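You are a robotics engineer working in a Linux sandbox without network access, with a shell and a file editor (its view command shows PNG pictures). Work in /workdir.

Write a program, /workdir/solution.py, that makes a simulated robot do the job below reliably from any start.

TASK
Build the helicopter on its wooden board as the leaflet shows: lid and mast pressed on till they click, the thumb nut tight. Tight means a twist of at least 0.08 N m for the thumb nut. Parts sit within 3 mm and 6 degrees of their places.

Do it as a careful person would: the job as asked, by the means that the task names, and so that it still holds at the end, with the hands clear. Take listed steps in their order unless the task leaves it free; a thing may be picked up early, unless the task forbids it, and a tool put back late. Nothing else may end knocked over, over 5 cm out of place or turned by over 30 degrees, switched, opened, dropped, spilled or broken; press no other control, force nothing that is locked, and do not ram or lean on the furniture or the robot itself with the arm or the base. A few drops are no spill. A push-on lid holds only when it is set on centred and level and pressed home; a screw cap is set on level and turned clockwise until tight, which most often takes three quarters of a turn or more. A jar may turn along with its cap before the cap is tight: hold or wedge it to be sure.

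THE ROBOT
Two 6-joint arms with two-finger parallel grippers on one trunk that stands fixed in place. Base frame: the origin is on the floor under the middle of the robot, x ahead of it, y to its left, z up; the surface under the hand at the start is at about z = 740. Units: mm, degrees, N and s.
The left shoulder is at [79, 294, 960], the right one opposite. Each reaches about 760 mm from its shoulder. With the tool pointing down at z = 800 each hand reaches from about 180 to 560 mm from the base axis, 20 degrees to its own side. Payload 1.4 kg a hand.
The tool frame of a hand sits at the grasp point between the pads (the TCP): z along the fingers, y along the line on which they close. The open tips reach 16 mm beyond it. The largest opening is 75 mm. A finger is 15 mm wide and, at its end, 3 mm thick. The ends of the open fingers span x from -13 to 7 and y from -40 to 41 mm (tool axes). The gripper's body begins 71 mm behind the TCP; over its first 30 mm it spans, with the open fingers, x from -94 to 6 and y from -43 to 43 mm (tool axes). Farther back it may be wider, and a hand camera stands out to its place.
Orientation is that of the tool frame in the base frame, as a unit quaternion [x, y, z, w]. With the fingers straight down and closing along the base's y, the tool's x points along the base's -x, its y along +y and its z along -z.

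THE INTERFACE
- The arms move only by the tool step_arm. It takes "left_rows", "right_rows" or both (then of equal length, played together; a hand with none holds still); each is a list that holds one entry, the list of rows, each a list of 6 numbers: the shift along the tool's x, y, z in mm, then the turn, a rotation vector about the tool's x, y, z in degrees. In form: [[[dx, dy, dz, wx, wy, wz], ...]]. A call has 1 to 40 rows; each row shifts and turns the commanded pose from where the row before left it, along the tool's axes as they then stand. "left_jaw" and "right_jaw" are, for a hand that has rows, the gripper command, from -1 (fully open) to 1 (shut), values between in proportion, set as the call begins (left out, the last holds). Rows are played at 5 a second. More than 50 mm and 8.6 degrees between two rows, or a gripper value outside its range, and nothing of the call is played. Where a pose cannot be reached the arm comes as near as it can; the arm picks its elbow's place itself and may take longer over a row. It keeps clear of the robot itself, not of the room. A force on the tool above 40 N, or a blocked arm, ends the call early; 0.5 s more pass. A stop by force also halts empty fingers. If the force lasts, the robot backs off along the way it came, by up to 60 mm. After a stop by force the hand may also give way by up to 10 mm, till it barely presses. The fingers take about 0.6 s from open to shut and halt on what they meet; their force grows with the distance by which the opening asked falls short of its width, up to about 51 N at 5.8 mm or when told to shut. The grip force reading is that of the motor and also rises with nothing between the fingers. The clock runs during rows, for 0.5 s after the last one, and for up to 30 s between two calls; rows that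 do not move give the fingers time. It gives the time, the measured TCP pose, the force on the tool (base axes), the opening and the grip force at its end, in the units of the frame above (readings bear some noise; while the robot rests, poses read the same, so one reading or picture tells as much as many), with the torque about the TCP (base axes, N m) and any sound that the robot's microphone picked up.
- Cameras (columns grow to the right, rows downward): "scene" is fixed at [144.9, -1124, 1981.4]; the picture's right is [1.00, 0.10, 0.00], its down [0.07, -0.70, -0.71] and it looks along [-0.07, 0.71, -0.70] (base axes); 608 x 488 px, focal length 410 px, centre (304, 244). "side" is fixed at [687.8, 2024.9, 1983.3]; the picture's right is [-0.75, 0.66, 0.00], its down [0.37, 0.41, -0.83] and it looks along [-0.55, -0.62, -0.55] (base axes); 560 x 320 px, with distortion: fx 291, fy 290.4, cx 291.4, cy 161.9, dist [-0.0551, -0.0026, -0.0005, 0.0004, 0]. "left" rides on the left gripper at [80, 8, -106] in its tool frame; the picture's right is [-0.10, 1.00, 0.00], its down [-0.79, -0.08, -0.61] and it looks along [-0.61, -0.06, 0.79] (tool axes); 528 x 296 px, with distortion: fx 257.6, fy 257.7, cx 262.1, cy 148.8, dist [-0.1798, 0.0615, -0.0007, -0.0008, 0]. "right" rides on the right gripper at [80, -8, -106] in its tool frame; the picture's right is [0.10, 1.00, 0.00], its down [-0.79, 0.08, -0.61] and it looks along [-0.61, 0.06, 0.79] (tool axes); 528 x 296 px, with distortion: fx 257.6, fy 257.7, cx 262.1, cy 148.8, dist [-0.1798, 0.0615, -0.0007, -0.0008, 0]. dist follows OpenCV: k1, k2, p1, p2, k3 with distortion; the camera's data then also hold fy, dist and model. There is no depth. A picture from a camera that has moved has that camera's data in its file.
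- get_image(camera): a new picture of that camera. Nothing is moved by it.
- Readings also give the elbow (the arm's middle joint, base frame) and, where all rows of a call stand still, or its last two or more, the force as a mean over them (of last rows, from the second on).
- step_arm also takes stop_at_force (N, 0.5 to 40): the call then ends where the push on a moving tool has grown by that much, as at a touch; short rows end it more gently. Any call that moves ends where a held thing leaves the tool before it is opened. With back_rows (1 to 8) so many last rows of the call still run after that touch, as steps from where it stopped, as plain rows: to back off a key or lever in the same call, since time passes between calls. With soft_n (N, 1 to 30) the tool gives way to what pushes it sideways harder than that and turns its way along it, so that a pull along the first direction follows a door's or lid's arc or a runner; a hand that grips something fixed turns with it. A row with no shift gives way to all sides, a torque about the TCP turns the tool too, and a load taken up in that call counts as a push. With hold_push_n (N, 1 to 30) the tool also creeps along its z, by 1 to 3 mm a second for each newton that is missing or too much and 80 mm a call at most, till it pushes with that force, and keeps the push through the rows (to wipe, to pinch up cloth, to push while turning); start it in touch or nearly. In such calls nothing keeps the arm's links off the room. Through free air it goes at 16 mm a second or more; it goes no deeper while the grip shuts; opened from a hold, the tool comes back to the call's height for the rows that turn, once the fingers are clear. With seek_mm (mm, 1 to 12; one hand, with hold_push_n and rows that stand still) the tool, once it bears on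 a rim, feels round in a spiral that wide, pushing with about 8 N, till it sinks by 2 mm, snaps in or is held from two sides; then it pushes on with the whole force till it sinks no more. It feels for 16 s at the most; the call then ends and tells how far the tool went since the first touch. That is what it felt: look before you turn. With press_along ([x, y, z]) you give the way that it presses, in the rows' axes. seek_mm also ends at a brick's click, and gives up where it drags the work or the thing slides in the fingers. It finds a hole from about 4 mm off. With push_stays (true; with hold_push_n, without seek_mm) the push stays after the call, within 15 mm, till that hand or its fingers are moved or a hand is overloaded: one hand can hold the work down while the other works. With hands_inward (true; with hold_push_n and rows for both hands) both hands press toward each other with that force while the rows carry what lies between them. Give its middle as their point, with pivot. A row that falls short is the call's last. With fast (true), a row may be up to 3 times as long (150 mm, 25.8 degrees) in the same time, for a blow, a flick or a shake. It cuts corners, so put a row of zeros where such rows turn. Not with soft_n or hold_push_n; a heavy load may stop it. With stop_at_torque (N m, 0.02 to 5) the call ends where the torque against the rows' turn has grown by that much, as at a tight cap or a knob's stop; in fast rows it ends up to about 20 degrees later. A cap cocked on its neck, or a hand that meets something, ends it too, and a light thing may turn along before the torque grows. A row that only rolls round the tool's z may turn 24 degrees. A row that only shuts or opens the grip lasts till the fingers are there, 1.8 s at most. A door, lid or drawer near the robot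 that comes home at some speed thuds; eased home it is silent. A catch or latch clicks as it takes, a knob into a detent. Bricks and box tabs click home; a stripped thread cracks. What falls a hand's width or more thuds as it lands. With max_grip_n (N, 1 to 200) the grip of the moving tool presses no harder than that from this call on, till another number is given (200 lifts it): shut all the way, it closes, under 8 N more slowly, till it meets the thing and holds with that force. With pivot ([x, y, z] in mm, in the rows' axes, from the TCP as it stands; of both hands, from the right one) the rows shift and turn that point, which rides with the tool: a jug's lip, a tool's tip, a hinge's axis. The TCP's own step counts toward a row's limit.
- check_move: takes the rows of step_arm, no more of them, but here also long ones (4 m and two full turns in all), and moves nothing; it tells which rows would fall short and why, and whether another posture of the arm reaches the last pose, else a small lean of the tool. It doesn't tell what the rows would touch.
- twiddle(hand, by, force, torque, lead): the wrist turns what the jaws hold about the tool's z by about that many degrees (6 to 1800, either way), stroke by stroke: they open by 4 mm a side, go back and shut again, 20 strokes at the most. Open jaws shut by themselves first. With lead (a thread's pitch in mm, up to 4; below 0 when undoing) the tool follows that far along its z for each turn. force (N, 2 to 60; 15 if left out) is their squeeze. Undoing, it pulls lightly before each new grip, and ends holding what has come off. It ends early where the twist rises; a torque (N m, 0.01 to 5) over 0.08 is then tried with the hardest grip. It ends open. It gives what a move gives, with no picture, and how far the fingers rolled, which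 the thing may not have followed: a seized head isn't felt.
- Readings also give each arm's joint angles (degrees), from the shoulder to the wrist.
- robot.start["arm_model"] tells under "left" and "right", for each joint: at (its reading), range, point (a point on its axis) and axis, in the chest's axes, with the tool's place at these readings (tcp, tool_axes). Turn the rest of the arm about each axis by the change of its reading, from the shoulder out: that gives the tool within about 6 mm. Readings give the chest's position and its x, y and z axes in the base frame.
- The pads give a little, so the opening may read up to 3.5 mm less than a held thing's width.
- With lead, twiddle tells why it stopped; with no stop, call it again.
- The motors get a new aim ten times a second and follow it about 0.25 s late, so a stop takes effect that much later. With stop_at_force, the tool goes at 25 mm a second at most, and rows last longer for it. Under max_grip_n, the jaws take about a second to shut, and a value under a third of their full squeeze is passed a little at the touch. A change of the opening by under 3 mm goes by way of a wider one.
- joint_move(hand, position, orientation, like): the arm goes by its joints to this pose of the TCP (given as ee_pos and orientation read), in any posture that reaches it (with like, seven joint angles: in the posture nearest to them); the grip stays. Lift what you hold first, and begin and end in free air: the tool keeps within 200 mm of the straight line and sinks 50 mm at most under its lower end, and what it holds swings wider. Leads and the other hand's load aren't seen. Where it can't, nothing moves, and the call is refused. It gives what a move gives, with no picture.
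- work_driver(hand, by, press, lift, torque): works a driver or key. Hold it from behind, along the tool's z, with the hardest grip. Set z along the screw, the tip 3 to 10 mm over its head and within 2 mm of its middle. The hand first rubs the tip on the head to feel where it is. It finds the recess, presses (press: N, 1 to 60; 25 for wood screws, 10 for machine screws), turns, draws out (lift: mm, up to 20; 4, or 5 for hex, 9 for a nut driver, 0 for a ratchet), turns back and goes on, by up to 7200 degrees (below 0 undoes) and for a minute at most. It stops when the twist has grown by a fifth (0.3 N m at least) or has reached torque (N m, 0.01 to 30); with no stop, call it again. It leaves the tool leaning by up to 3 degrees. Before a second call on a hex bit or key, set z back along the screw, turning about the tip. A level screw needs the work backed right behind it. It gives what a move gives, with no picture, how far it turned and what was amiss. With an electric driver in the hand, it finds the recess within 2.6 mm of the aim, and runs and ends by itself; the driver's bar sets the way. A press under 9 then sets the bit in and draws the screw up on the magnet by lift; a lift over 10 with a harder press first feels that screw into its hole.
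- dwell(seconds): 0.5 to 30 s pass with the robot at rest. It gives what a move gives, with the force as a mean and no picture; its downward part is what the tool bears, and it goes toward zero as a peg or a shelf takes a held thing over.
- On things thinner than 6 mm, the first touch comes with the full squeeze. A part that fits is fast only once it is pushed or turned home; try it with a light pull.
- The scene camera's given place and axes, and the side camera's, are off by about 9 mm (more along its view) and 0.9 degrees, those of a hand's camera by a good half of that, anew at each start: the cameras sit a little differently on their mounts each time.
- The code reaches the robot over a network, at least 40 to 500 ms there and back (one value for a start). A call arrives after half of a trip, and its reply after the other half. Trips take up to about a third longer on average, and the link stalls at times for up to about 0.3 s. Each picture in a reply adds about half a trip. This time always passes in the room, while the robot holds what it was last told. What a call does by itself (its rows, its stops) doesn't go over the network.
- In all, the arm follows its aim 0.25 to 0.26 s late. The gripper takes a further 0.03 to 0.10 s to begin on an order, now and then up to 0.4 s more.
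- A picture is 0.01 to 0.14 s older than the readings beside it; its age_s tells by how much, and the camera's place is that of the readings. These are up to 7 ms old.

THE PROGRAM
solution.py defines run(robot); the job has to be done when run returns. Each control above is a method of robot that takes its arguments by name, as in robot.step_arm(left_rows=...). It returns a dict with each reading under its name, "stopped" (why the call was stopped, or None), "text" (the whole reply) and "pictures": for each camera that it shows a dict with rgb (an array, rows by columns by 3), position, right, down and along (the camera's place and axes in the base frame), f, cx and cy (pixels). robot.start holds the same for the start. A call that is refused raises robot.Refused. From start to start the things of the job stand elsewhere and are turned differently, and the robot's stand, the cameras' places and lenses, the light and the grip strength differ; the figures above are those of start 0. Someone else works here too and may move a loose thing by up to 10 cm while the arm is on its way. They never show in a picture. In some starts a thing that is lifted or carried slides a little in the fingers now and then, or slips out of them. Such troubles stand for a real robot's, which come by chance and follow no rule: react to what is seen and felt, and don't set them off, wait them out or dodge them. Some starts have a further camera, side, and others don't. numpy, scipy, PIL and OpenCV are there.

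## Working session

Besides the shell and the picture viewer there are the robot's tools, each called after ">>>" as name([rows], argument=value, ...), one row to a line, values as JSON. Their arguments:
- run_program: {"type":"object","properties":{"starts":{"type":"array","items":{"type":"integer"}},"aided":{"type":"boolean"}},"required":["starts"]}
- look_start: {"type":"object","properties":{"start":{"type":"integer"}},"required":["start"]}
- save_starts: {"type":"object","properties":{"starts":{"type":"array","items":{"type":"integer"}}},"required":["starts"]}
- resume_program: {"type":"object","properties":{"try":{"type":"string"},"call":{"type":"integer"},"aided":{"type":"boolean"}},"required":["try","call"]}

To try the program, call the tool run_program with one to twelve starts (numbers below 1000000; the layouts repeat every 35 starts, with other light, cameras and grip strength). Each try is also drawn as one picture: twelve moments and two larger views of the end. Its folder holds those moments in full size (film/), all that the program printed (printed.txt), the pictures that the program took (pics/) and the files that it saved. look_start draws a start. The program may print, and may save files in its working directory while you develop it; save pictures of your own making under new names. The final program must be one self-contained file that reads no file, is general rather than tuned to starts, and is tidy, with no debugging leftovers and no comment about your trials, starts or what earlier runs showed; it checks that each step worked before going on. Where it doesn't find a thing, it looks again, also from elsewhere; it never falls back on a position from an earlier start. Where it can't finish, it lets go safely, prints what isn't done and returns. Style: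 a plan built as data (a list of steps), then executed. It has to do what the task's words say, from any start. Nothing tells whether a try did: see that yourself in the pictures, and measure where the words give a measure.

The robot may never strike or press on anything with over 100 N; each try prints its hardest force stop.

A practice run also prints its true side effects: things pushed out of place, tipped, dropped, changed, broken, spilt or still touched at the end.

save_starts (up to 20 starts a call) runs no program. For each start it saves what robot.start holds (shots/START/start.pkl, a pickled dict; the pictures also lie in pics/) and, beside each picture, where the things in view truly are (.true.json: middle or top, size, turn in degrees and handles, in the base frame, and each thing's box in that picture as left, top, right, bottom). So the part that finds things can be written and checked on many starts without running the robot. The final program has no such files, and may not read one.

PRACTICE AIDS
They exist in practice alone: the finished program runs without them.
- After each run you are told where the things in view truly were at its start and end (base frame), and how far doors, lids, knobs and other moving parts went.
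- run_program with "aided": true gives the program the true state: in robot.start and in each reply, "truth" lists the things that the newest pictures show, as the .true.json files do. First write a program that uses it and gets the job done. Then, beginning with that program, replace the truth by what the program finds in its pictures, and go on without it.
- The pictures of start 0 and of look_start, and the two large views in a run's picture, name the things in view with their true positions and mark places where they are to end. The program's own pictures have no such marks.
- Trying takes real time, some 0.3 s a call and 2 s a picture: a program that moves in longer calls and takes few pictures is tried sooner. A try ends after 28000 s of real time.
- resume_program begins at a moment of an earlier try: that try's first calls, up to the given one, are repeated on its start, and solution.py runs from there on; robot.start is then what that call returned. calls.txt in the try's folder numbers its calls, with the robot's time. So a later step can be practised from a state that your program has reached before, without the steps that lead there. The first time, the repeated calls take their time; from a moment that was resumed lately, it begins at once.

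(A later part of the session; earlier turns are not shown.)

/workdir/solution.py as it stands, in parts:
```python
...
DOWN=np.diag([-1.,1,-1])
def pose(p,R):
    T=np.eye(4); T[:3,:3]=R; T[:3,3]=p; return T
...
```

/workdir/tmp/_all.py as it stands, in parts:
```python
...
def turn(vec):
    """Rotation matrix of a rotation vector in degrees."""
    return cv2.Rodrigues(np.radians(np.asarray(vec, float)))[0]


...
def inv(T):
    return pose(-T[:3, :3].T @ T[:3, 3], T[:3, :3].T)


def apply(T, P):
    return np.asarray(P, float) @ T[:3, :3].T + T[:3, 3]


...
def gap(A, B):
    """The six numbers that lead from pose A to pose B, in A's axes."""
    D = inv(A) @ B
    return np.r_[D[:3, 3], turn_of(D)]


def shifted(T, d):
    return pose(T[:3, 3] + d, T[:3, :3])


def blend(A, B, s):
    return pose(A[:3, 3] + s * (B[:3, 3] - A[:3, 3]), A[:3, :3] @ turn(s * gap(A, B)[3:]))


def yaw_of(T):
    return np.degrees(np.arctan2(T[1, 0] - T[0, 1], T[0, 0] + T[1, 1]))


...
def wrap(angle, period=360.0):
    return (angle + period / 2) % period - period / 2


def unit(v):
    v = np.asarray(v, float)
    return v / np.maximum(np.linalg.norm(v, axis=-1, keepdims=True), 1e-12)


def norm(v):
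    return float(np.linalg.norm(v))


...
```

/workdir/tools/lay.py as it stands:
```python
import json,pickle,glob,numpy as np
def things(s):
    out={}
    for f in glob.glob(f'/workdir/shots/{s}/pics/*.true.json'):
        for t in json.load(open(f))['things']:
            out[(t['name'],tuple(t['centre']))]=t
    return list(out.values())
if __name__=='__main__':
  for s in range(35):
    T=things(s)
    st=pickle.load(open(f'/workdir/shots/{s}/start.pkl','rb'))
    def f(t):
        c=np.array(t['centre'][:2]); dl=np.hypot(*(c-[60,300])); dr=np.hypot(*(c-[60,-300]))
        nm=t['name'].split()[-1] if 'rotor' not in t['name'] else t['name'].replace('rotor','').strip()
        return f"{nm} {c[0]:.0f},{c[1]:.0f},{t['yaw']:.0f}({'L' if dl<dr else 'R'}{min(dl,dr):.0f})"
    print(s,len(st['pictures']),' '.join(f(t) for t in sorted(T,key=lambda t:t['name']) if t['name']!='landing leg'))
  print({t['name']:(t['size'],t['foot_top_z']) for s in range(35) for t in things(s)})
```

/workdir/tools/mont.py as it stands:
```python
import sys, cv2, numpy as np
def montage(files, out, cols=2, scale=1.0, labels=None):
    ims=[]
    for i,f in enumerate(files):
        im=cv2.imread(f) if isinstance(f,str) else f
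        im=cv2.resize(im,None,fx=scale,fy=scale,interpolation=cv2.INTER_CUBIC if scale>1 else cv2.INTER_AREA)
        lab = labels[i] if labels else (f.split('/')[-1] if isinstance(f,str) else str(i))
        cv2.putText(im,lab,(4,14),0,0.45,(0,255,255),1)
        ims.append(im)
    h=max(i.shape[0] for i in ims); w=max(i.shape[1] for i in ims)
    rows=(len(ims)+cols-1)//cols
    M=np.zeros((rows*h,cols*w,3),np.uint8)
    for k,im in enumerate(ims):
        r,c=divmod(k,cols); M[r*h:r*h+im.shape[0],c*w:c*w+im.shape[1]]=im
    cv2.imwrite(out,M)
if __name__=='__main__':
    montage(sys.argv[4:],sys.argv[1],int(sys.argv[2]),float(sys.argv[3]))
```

```bash
cd /workdir && cat > src/e_kin.py <<'E'
# ---------------------------------------------------------------- kinematics

JOINTS = [0, 1, 3, 4, 5, 6]
SQUARE = np.array([0.0, 0.0, 90.0, 90.0, 90.0, 0.0])


class Chain:
    """An arm's joints as the readings tell them."""

    def __init__(self, start, hand):
        model = start["arm_model"][hand]
        chest = pose(start["chest position"], np.array(start["chest axes"]).T)
        self.zero = np.array(model["at"])[JOINTS]
        self.low, self.high = np.array(model["range"])[JOINTS].T
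        self.point = apply(chest, np.array(model["point"])[JOINTS])
        self.axis = unit(np.array(model["axis"])[JOINTS] @ chest[:3, :3].T)
        self.tool = chest @ pose(model["tcp"], Rotation.from_matrix(np.array(model["tool_axes"]).T).as_matrix())
        self.tool, self.point, self.axis = self.forward(SQUARE)
        self.zero = SQUARE
        self.wrist = np.r_[self.point[5, :2], self.point[4, 2]]
        self.wrist_in_tool = apply(inv(self.tool), self.wrist)

    def forward(self, q):
        """The tool's pose, and each joint's place and axis."""
        R, p, points, axes = np.eye(3), np.zeros(3), [], []
        for point, axis, angle in zip(self.point, self.axis, q - self.zero):
            points.append(R @ point + p)
            axes.append(R @ axis)
            R = R @ turn(axis * angle)
            p = points[-1] - R @ point
        return pose(p, R) @ self.tool, np.array(points), np.array(axes)

    def inverse(self, T):
        """Joint angles for a tool pose, elbow up, or None where the arm is too short."""
        def heading(v):
            return np.degrees(np.arctan2(v[0], v[2]))

        P, A = self.point, self.axis
        wrist = apply(T, self.wrist_in_tool) - P[0]
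        swing = np.degrees(np.arctan2(wrist[1], wrist[0]))
        back = turn((0, 0, -swing))
        R = back @ T[:3, :3] @ self.tool[:3, :3].T
        side = np.degrees(np.arcsin(np.clip(-R[1, 2], -1, 1)))
        pitch = heading(R[:, 2])
        roll = yaw_of((turn((0, pitch, 0)) @ turn((side, 0, 0))).T @ R)
        span = (back @ wrist + P[0] - turn((0, pitch, 0)) @ (self.wrist - P[3]) - P[1]) * (1, 0, 1)
        upper, fore = P[2] - P[1], P[3] - P[2]
        a, b, c = norm(upper), norm(fore), norm(span)
        if not abs(a - b) < c < a + b:
            return None
        shoulder = heading(span) - np.degrees(np.arccos((a * a + c * c - b * b) / (2 * a * c))) - heading(upper)
        elbow = np.degrees(np.arccos((c * c - a * a - b * b) / (2 * a * b))) - heading(fore) + heading(upper)
        turns = [swing * A[0, 2], shoulder, elbow, pitch - shoulder - elbow, side * A[4, 0], roll * A[5, 2]]
        return SQUARE + wrap(np.array(turns))

    def margin(self, q):
        """Degrees left to the nearest end of a joint's travel; the elbow's ends where the arm is straight."""
        return min((q - self.low).min(), (self.high - q).min(), q[2] - 14)


def rows_along(poses, mm=40.0, degrees=8.0):
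    """The rows that lead through a list of poses."""
    rows = []
    for A, B in zip(poses, poses[1:]):
        d = gap(A, B)
        n = int(max(1, np.ceil(norm(d[:3]) / mm), np.ceil(norm(d[3:]) / degrees)))
        rows += [gap(blend(A, B, k / n), blend(A, B, (k + 1) / n)).tolist() for k in range(n)]
    return rows


E
cat > tools/build.py <<'E'
import sys,glob
files=sorted(glob.glob('/workdir/src/*.py'))
src=''.join(open(f).read() for f in files).rstrip()+'\n'
for f in sys.argv[1:]: src+='\n\n'+open(f).read()
open('/workdir/solution.py','w').write(src)
compile(src,'solution.py','exec'); print(len(src.splitlines()),'lines')
E
cat > tmp/k.py <<'E'
import sys; sys.path.insert(0,'tools')
from dev import *
st=pickle.load(open('shots/5/start.pkl','rb'))
rng=np.random.default_rng(0)
for h in ('left','right'):
    C=Chain(st,h); e=[]
    t=time.time()
    for i in range(200):
        q=rng.uniform([-60,-20,20,-60,40,-110],[60,70,140,80,140,110]); T=C.forward(q)[0]
        q2=C.inverse(T)
        if q2 is not None and apply(T,C.wrist_in_tool)[0]>100: e.append(gap(T,C.forward(q2)[0]))
    print(len(e),np.abs(e).max(0),time.time()-t)
E
python3 tmp/k.py
cat > tmp/explore.py <<'E'
import pickle
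def run(robot):
    st=robot.start
    rd=lambda r,h: pose(r[h+'_ee_pos'],Rotation.from_quat(r[h+'_orientation']).as_matrix())
    cmd={h:rd(st,h) for h in ('left','right')}
    B=np.array([t['centre'] for t in st['truth'] if t['name']=='build board'][0])
    log=[]
    def go(h,T,name=None,pic=None,mm=40,**kw):
        r=robot.step_arm(**{h+'_rows':[rows_along([cmd[h],T],mm)]},**kw)
        cmd[h]=T; r.pop('truth',None)
        if r['stopped']: print(name,h,np.round(T[:3,3]),r[h+'_ee_pos'],r['stopped'])
        if name: log.append(dict(h=h,name=name,cmd=T,r=r,p=robot.get_image(camera=pic)['pictures'][pic] if pic else None,pic=pic))
        return r
    def tool(p,yaw,tilt): return pose(p,turn((0,0,yaw))@turn((0,-tilt,0))@DOWN)
    go('left',tool([250,450,980],30,0))
    az=np.degrees(np.arctan2(B[1]+300,B[0]-60)); d=turn((0,0,az))
    T0=tool(B+[0,0,85]-d[:,0]*0,az,10)
    go('right',shifted(T0,(0,0,100))); go('right',T0)
    for i in range(8): go('right',T0,'zero')
    seq=np.r_[np.arange(0,4,.8),np.arange(4,-4,-.8),np.arange(-4,.1,.8)]
    for ax,nm in ((1,'lat'),(0,'rad'),(2,'ver')):
        for k,s in enumerate(seq): go('right',shifted(T0,d[:,ax]*s),nm,'right' if ax==1 or k%2==0 else None)
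    T1=tool(B+[-75,-10,30],az,10)
    go('right',shifted(T1,(0,0,60)),right_jaw=1)
    go('right',T1,'above')
    r=go('right',shifted(T1,(0,0,-45)),'touch',mm=3,stop_at_force=6); print(r['text'])
    cmd['right']=T2=rd(r,'right')
    go('right',T2,'rest'); go('right',shifted(T2,(0,0,10)),'up');
    for z in (5,2,0,-2,-4,-6,-9,-12,-16,-20,-25,-30,-20,-10,0,10): 
        r=go('right',shifted(T2,(0,0,z)),'press','right' if z in (0,-12,-30) else None)
        if r['stopped']: cmd['right']=rd(r,'right')
    go('right',T2)
    r=robot.step_arm(right_rows=[[[0]*6]*10],hold_push_n=15); print(r['text']); r.pop('truth'); log.append(dict(h='right',name='hold',cmd=T2,r=r))
    cmd['right']=T3=rd(r,'right')
    go('right',T3,'rest'); go('right',shifted(T3,(0,0,15)),'up')
    go('right',tool([330,-100,960],0,0),right_jaw=-0.2)
    go('left',tool([330,130,990],-30,20)); go('left',tool([330,-15,1000],-70,50))
    for yaw,tilt in ((-45,0),(0,0),(45,0),(90,0),(130,0),(90,60),(20,40)):
        go('right',tool([350,-130,960],yaw,tilt),'side','left')
    go('right',tool([300,-300,960],0,0))
    pickle.dump(dict(log=log,B=B,start=st),open('log.pkl','wb'))
E
python3 tools/build.py tmp/explore.py
```

```text
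199 [0.28 0.28 0.12 0.02 0.02 0.04] 0.05679178237915039
192 [0.27 0.28 0.15 0.02 0.03 0.04] 0.055574655532836914
491 lines
```

>>> run_program(starts=[5,9], aided=true)

```text
start 5: the program ran to its end; ended at 112 s after 164 calls; force stops 1, the hardest at 44 N; side effects: none; picture: runs/007_start5/film.png
truly, at the start (base frame, mm): fuselage middle [297.0, 63.0, 762.0], turned -93.0 degrees; flight cell middle [275.0, 139.0, 765.0], turned 115.0 degrees; flight cell middle [402.0, 375.0, 765.0], turned 106.0 degrees; landing leg middle [573.0, 257.0, 789.0], turned 162.0 degrees; landing leg middle [562.0, 221.0, 789.0], turned 162.0 degrees; landing leg middle [550.0, 185.0, 789.0], turned 162.0 degrees; landing leg middle [538.0, 149.0, 789.0], turned 162.0 degrees; red rotor middle [593.0, -405.0, 748.0], turned -99.0 degrees; mast spacer middle [372.0, -354.0, 748.0], turned -19.0 degrees; blue rotor middle [473.0, -366.0, 748.0], turned -83.0 degrees; mast spacer middle [267.0, -63.0, 748.0], turned 26.0 degrees; solar panel middle [352.0, -480.0, 748.0], turned -50.0 degrees; fuselage lid middle [379.0, 189.0, 757.0], turned -168.0 degrees; rotor mast middle [290.0, -176.0, 802.0], turned 29.0 degrees; thumb nut middle [344.0, -304.0, 747.0], turned -57.0 degrees; build board middle [465.0, -70.0, 765.0], turned -90.0 degrees
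truly, at the end (base frame, mm): fuselage middle [297.0, 63.0, 762.0], turned -93.0 degrees; flight cell middle [275.0, 139.0, 765.0], turned 115.0 degrees; flight cell middle [402.0, 375.0, 765.0], turned 106.0 degrees; landing leg middle [573.0, 257.0, 789.0], turned 162.0 degrees; landing leg middle [562.0, 221.0, 789.0], turned 162.0 degrees; landing leg middle [550.0, 185.0, 789.0], turned 162.0 degrees; landing leg middle [538.0, 149.0, 789.0], turned 162.0 degrees; red rotor middle [593.0, -405.0, 748.0], turned -99.0 degrees; mast spacer middle [372.0, -354.0, 748.0], turned -19.0 degrees; blue rotor middle [473.0, -366.0, 748.0], turned -83.0 degrees; mast spacer middle [267.0, -63.0, 748.0], turned 26.0 degrees; solar panel middle [352.0, -480.0, 748.0], turned -50.0 degrees; fuselage lid middle [379.0, 189.0, 757.0], turned -168.0 degrees; rotor mast middle [290.0, -176.0, 802.0], turned 29.0 degrees; thumb nut middle [344.0, -304.0, 747.0], turned -57.0 degrees; build board middle [465.0, -70.0, 765.0], turned -90.0 degrees
touch right [390. -80. 750.] [389.8, -79.1, 778.6] stopped in row 9 (right hand): the force on the tool changed by as much as was asked; the commanded pose now lies on the row's line, as far along as the tool got
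clock: 70.5
left_ee_pos: [249.8, 448.9, 980.7]
left_orientation: [-0.258, 0.966, 0.002, 0.002]
left_ft_force: [0.8, 0.1, 0.3]
left_moment: [0.04, 0.0, 0.0]
left_gripper_width: 75.0
left_grasp_force: 0.0
left_joint angles: [-36.8, 2.5, 0.0, 101.8, 75.4, 90.2, -6.9]
left_elbow: [85.0, 318.8, 1224.1]
right_ee_pos: [389.8, -79.1, 778.6]
right_orientation: [-0.255, 0.963, 0.026, 0.083]
right_ft_force: [-0.3, -0.9, 1.7]
right_moment: [-0.02, 0.02, 0.0]
right_gripper_width: 0.0
right_grasp_force: 40.8
right_joint angles: [33.5, 39.7, 0.0, 97.8, 32.5, 90.3, 3.9]
right_elbow: [217.1, -196.1, 1163.0]
right joints allow a turn about the tool's z of: [110.0, -120.0]
chest position: [0.0, -0.1, 960.0]
chest axes: [[1.0, 0.0, 0.0], [0.0, 1.0, 0.0], [0.0, 0.0, 1.0]]
stopped in row 9 (right hand): the force on the tool changed by as much as was asked; the commanded pose now lies on the row's line, as far along as the tool got
press right [390. -79. 749.] [388.1, -79.4, 776.3] stopped in row 1 (right hand): the force on the tool passed its limit at 44 N (the readings are from after the stop); the commanded pose is now the measured one
clock: 88.8
left_ee_pos: [249.8, 448.8, 980.7]
left_orientation: [-0.258, 0.966, 0.002, 0.002]
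left_ft_force: [-0.6, 0.0, -0.6]
left_mean force: [0.13, 0.01, 0.21]
left_moment: [0.02, 0.02, 0.02]
left_gripper_width: 75.0
left_grasp_force: 0.0
left_joint angles: [-36.8, 2.5, 0.0, 101.9, 75.4, 90.2, -6.9]
left_elbow: [85.0, 318.8, 1224.1]
right_ee_pos: [385.8, -81.2, 776.3]
right_orientation: [-0.255, 0.964, 0.023, 0.074]
right_ft_force: [1.2, 0.6, 17.5]
right_mean force: [0.84, 0.52, 16.23]
right_moment: [-0.11, 0.11, -0.03]
right_gripper_width: 0.0
right_grasp_force: 0.1
right_joint angles: [33.5, 40.0, 0.0, 97.8, 33.2, 90.2, 3.9]
right_elbow: [217.9, -194.9, 1162.1]
right joints allow a turn about the tool's z of: [120.0, -120.0]
chest position: [-0.2, -0.1, 960.0]
chest axes: [[1.0, 0.0, 0.0002], [0.0, 1.0, -0.0001], [-0.0002, 0.0001, 1.0]]
stops so far: 1, the hardest at 44 N

start 9: the program ran to its end; ended at 122 s after 164 calls; force stops 6, the hardest at 56 N; side effects: none; picture: runs/007_start9/film.png
truly, at the start (base frame, mm): fuselage middle [191.0, 152.0, 762.0], turned -100.0 degrees; flight cell middle [231.0, -6.0, 765.0], turned -128.0 degrees; flight cell middle [334.0, 22.0, 765.0], turned 171.0 degrees; landing leg middle [430.0, 106.0, 789.0], turned -169.0 degrees; landing leg middle [437.0, 68.0, 789.0], turned -169.0 degrees; landing leg middle [445.0, 31.0, 789.0], turned -169.0 degrees; landing leg middle [452.0, -6.0, 789.0], turned -169.0 degrees; red rotor middle [488.0, -456.0, 748.0], turned -101.0 degrees; mast spacer middle [204.0, -77.0, 748.0], turned -90.0 degrees; blue rotor middle [391.0, -479.0, 748.0], turned -90.0 degrees; mast spacer middle [194.0, -307.0, 748.0], turned 156.0 degrees; solar panel middle [283.0, -662.0, 748.0], turned -162.0 degrees; fuselage lid middle [355.0, 218.0, 757.0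], turned -154.0 degrees; rotor mast middle [193.0, -219.0, 802.0], turned -87.0 degrees; thumb nut middle [226.0, -415.0, 747.0], turned -119.0 degrees; build board middle [365.0, -170.0, 765.0], turned -90.0 degrees
truly, at the end (base frame, mm): fuselage middle [191.0, 152.0, 762.0], turned -100.0 degrees; flight cell middle [231.0, -6.0, 765.0], turned -128.0 degrees; flight cell middle [334.0, 22.0, 765.0], turned 171.0 degrees; landing leg middle [430.0, 106.0, 789.0], turned -169.0 degrees; landing leg middle [437.0, 68.0, 789.0], turned -169.0 degrees; landing leg middle [445.0, 31.0, 789.0], turned -169.0 degrees; landing leg middle [452.0, -6.0, 789.0], turned -169.0 degrees; red rotor middle [488.0, -456.0, 748.0], turned -101.0 degrees; mast spacer middle [204.0, -77.0, 748.0], turned -90.0 degrees; blue rotor middle [391.0, -479.0, 748.0], turned -90.0 degrees; mast spacer middle [194.0, -307.0, 748.0], turned 156.0 degrees; solar panel middle [283.0, -662.0, 748.0], turned -162.0 degrees; fuselage lid middle [355.0, 218.0, 757.0], turned -154.0 degrees; rotor mast middle [193.0, -219.0, 802.0], turned -87.0 degrees; thumb nut middle [226.0, -415.0, 747.0], turned -119.0 degrees; build board middle [365.0, -170.0, 765.0], turned -90.0 degrees
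tion: [0.1, -0.2, 960.0]
chest axes: [[1.0, 0.0, 0.0], [0.0, 1.0, 0.0], [0.0, 0.0, 1.0]]
head pan, tilt: [-21.8, 67.1]
stopped in row 8 (right hand): the force on the tool changed by as much as was asked; the commanded pose now lies on the row's line, as far along as the tool got
press right [ 290. -180.  761.] [289.3, -180.3, 776.1] stopped in row 1 (right hand): the force on the tool passed its limit at 51 N (the readings are from after the stop); the commanded pose is now the measured one
press right [ 290. -180.  757.] [289.2, -179.8, 776.3] stopped in row 1 (right hand): the force on the tool passed its limit at 56 N (the readings are from after the stop); the commanded pose is now the measured one
press right [ 290. -180.  752.] [289.6, -180.0, 776.5] stopped in row 1 (right hand): the force on the tool passed its limit at 43 N (the readings are from after the stop); the commanded pose is now the measured one
press right [ 290. -180.  747.] [289.9, -179.8, 776.8] stopped in row 1 (right hand): the force on the tool passed its limit at 44 N (the readings are from after the stop); the commanded pose is now the measured one
press right [ 290. -180.  757.] [289.3, -178.8, 776.7] stopped in row 1 (right hand): the force on the tool passed its limit at 42 N (the readings are from after the stop); the commanded pose is now the measured one
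press right [ 290. -180.  767.] [289.6, -180.2, 776.7] stopped in row 1 (right hand): the force on the tool passed its limit at 42 N (the readings are from after the stop); the commanded pose is now the measured one
clock: 96.6
left_ee_pos: [249.5, 451.8, 979.1]
left_orientation: [-0.26, 0.966, 0.002, 0.0]
left_ft_force: [0.2, 0.1, -0.5]
left_mean force: [-0.09, 0.0, 0.08]
left_moment: [-0.01, 0.02, 0.02]
left_gripper_width: 74.9
left_grasp_force: 0.1
left_joint angles: [-37.3, 3.0, 0.0, 101.7, 75.2, 90.2, -7.2]
left_elbow: [87.2, 321.0, 1223.9]
right_ee_pos: [287.5, -180.2, 776.3]
right_orientation: [-0.199, 0.977, 0.019, 0.08]
right_ft_force: [0.9, -1.4, 18.6]
right_mean force: [-0.89, -0.29, 15.94]
right_moment: [-0.01, 0.13, -0.01]
right_gripper_width: 0.0
right_grasp_force: 0.1
right_joint angles: [27.3, 17.0, 0.0, 136.2, 17.3, 90.4, 4.3]
right_elbow: [147.0, -255.1, 1211.9]
right joints allow a turn about the tool's z of: [120.0, -130.0]
chest position: [-0.0, -0.1, 960.0]
chest axes: [[1.0, 0.0, 0.0002], [0.0, 1.0, -0.0001], [-0.0002, 0.0001, 1.0]]
head pan, tilt: [-21.8, 67.1]
stops so far: 6, the hardest at 56 N
```

```bash
cd /workdir; ls -la . src tools tmp runs; cat src/a_geom.py src/b_shape.py
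```

```text
.:
total 64
drwxr-xr-x  9 agent agent  4096 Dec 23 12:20 .
drwxr-xr-x 22 root  root   4096 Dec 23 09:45 ..
drwxr-xr-x  2 agent agent  4096 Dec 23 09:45 pics
drwxr-xr-x 11 agent agent  4096 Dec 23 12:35 runs
drwxr-xr-x 37 agent agent  4096 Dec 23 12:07 shots
-rw-r--r--  1 agent agent 22568 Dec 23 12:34 solution.py
drwxr-xr-x  2 agent agent  4096 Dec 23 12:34 src
drwxr-xr-x  3 agent agent  4096 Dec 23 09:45 start0
drwxr-xr-x  2 agent agent  4096 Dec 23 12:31 tmp
drwxr-xr-x  2 agent agent  4096 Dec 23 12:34 tools

runs:
total 44
drwxr-xr-x 11 agent agent 4096 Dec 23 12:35 .
drwxr-xr-x  9 agent agent 4096 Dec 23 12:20 ..
drwxr-xr-x  3 agent agent 4096 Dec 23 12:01 002_start1
drwxr-xr-x  4 agent agent 4096 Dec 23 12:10 004_start0
drwxr-xr-x  4 agent agent 4096 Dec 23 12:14 005_start0
drwxr-xr-x  4 agent agent 4096 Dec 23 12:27 006_start29
drwxr-xr-x  4 agent agent 4096 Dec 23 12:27 006_start3
drwxr-xr-x  4 agent agent 4096 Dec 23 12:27 006_start5
drwxr-xr-x  4 agent agent 4096 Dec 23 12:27 006_start9
drwxr-xr-x  4 agent agent 4096 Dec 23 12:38 007_start5
drwxr-xr-x  4 agent agent 4096 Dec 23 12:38 007_start9

src:
total 36
drwxr-xr-x 2 agent agent  4096 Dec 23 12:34 .
drwxr-xr-x 9 agent agent  4096 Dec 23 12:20 ..
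-rw-r--r-- 1 agent agent  1772 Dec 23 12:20 a_geom.py
-rw-r--r-- 1 agent agent  4149 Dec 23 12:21 b_shape.py
-rw-r--r-- 1 agent agent 11012 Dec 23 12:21 c_vision.py
-rw-r--r-- 1 agent agent  3254 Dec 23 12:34 e_kin.py

tmp:
total 6668
drwxr-xr-x 2 agent agent    4096 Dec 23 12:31 .
drwxr-xr-x 9 agent agent    4096 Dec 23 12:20 ..
-rw-r--r-- 1 agent agent   20187 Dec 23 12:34 _all.py
-rw-r--r-- 1 agent agent  404157 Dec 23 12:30 cal.pkl
-rw-r--r-- 1 agent agent    2381 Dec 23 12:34 explore.py
-rw-r--r-- 1 agent agent     487 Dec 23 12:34 k.py
-rw-r--r-- 1 agent agent    1933 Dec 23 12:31 kc.py
-rw-r--r-- 1 agent agent 2789653 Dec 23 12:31 m.png
-rw-r--r-- 1 agent agent 3586341 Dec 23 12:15 m2.png

tools:
total 28
drwxr-xr-x 2 agent agent 4096 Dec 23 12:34 .
drwxr-xr-x 9 agent agent 4096 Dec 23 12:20 ..
-rw-r--r-- 1 agent agent 2315 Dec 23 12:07 base.py
-rw-r--r-- 1 agent agent  284 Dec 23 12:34 build.py
-rw-r--r-- 1 agent agent 3773 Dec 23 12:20 dev.py
-rw-r--r-- 1 agent agent  896 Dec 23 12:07 lay.py
-rw-r--r-- 1 agent agent  834 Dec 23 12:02 mont.py
import itertools

import cv2
import numpy as np
from scipy.spatial import ConvexHull
from scipy.spatial.transform import Rotation

# ---------------------------------------------------------------- geometry

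DOWN = np.diag([-1.0, 1.0, -1.0])
UP = np.array([0.0, 0.0, 1.0])


def turn(vec):
    """Rotation matrix of a rotation vector in degrees."""
    return cv2.Rodrigues(np.radians(np.asarray(vec, float)))[0]


def turn_of(R):
    """Rotation vector in degrees of a rotation matrix."""
    return np.degrees(Rotation.from_matrix(R[:3, :3]).as_rotvec())


def pose(p=(0, 0, 0), R=None):
    T = np.eye(4)
    T[:3, 3] = p
    if R is not None:
        T[:3, :3] = R
    return T


def flat(x, y, z, yaw=0.0):
    return pose((x, y, z), turn((0, 0, yaw)))


def inv(T):
    return pose(-T[:3, :3].T @ T[:3, 3], T[:3, :3].T)


def apply(T, P):
    return np.asarray(P, float) @ T[:3, :3].T + T[:3, 3]


def step_of(d):
    """Pose of a shift and a turn, six numbers in mm and degrees."""
    return pose(d[:3], turn(d[3:]))


def gap(A, B):
    """The six numbers that lead from pose A to pose B, in A's axes."""
    D = inv(A) @ B
    return np.r_[D[:3, 3], turn_of(D)]


def shifted(T, d):
    return pose(T[:3, 3] + d, T[:3, :3])


def blend(A, B, s):
    return pose(A[:3, 3] + s * (B[:3, 3] - A[:3, 3]), A[:3, :3] @ turn(s * gap(A, B)[3:]))


def yaw_of(T):
    return np.degrees(np.arctan2(T[1, 0] - T[0, 1], T[0, 0] + T[1, 1]))


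def tilt_of(T):
    return np.degrees(np.arccos(np.clip(T[2, 2], -1, 1)))


def wrap(angle, period=360.0):
    return (angle + period / 2) % period - period / 2


def unit(v):
    v = np.asarray(v, float)
    return v / np.maximum(np.linalg.norm(v, axis=-1, keepdims=True), 1e-12)


def norm(v):
    return float(np.linalg.norm(v))


# ---------------------------------------------------------------- shapes


def rect(w, d, z, x=0.0, y=0.0):
    return np.array([(x + a * w / 2, y + b * d / 2, z) for a, b in ((1, 1), (-1, 1), (-1, -1), (1, -1))])


def ring(r, z, x=0.0, y=0.0, n=24):
    a = np.arange(n) * 2 * np.pi / n
    r = r * (1 + 3.3 / n ** 2)
    return np.c_[x + r * np.cos(a), y + r * np.sin(a), np.full(n, float(z))]


def box(w, d, z0, z1, x=0.0, y=0.0):
    return np.vstack([rect(w, d, z0, x, y), rect(w, d, z1, x, y)])


def drum(r, z0, z1, x=0.0, y=0.0, n=24):
    return np.vstack([ring(r, z0, x, y, n), ring(r, z1, x, y, n)])


def rod(r, a, b, n=16):
    a, b = np.array(a, float), np.array(b, float)
    z = unit(b - a)
    x = unit(np.cross((0.0, 1.0, 0.0), z))
    return apply(pose(a, np.c_[x, np.cross(z, x), z]), drum(r, 0, norm(b - a), n=n))


class Solid:
    """A convex piece: its planes, and its edges with the two faces that meet there."""

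    def __init__(self, points):
        hull = ConvexHull(points)
        self.points = points[hull.vertices]
        self.planes = hull.equations[np.unique(hull.equations.round(4) + 0.0, axis=0, return_index=True)[1]]
        self.middle = (self.points.min(0) + self.points.max(0)) / 2
        self.radius = np.linalg.norm(self.points - self.middle, axis=1).max()
        normals, self.edges = hull.equations[:, :3], []
        for i, (corners, others) in enumerate(zip(hull.simplices, hull.neighbors)):
            for k, j in enumerate(others):
                if j > i and normals[i] @ normals[j] < 0.9999:
                    a, b = points[np.delete(corners, k)]
                    self.edges.append((a, b, normals[i], normals[j]))

    def depth(self, P):
        """Signed distance of points from the surface, nearly; negative inside."""
        return (P @ self.planes[:, :3].T + self.planes[:, 3]).max(-1)

    def hides(self, eye, P, grow):
        """Which of the points lie behind this piece, as seen from the eye."""
        D = P - eye
        along = np.clip(D @ (self.middle - eye) / (D * D).sum(1), 0, 1)
        near = np.linalg.norm(eye + along[:, None] * D - self.middle, axis=1) < self.radius + 2 * max(grow, 0)
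        rate = D[near] @ self.planes[:, :3].T
        rate[np.abs(rate) < 1e-9] = 1e-9
        t = (grow - self.planes[:, 3] - self.planes[:, :3] @ eye) / rate
        enter = np.where(rate < 0, t, 0).max(1, initial=0)
        leave = np.where(rate > 0, t, 1).min(1, initial=1)
        near[near] = enter < leave
        return near


class Shape:
    """Convex pieces whose edges show in pictures, plain ones that only hide, further outlines, and drawn lines."""

    def __init__(self, solids, plain=(), outlines=(), drawn=(), spacing=1.5):
        self.solids = [Solid(np.array(s, float)) for s in solids]
        edges = [(*e, 0) for s in self.solids for e in s.edges]
        self.solids += [Solid(np.array(s, float)) for s in plain]
        for thin, lines in enumerate((outlines, drawn)):
            for line, facing in lines:
                ends = zip(line, np.roll(line, -1, 0)) if len(line) > 2 else [line]
                edges += [(a, b, facing, facing, thin) for a, b in ends]
        rows = [np.zeros((0, 14))]
        for a, b, m, n, thin in edges:
            count = max(1, round(norm(b - a) / spacing))
            rest = np.r_[unit(b - a), m, n, norm(b - a) / count, thin]
            rows.append(np.c_[a + np.outer((np.arange(count) + 0.5) / count, b - a), np.tile(rest, (count, 1))])
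        rows = np.vstack(rows)
        self.P, self.tangent, self.face_a, self.face_b = (rows[:, k:k + 3] for k in (0, 3, 6, 9))
        self.length, self.thin = rows[:, 12], rows[:, 13] > 0
        bend = (self.face_a * self.face_b).sum(1)
        self.sharp = (bend < 0.85) | (bend > 0.9999)
        self.points = np.vstack([s.points for s in self.solids])


class Body:
    """A shape at a pose, with how far (mm, degrees, along its own axes) it may lie from there."""

    def __init__(self, shape, T, sigma=None, grow=-0.15):
        self.shape, self.T, self.grow = shape, T.copy(), grow
        self.sigma = None if sigma is None else np.array(sigma, float)
```

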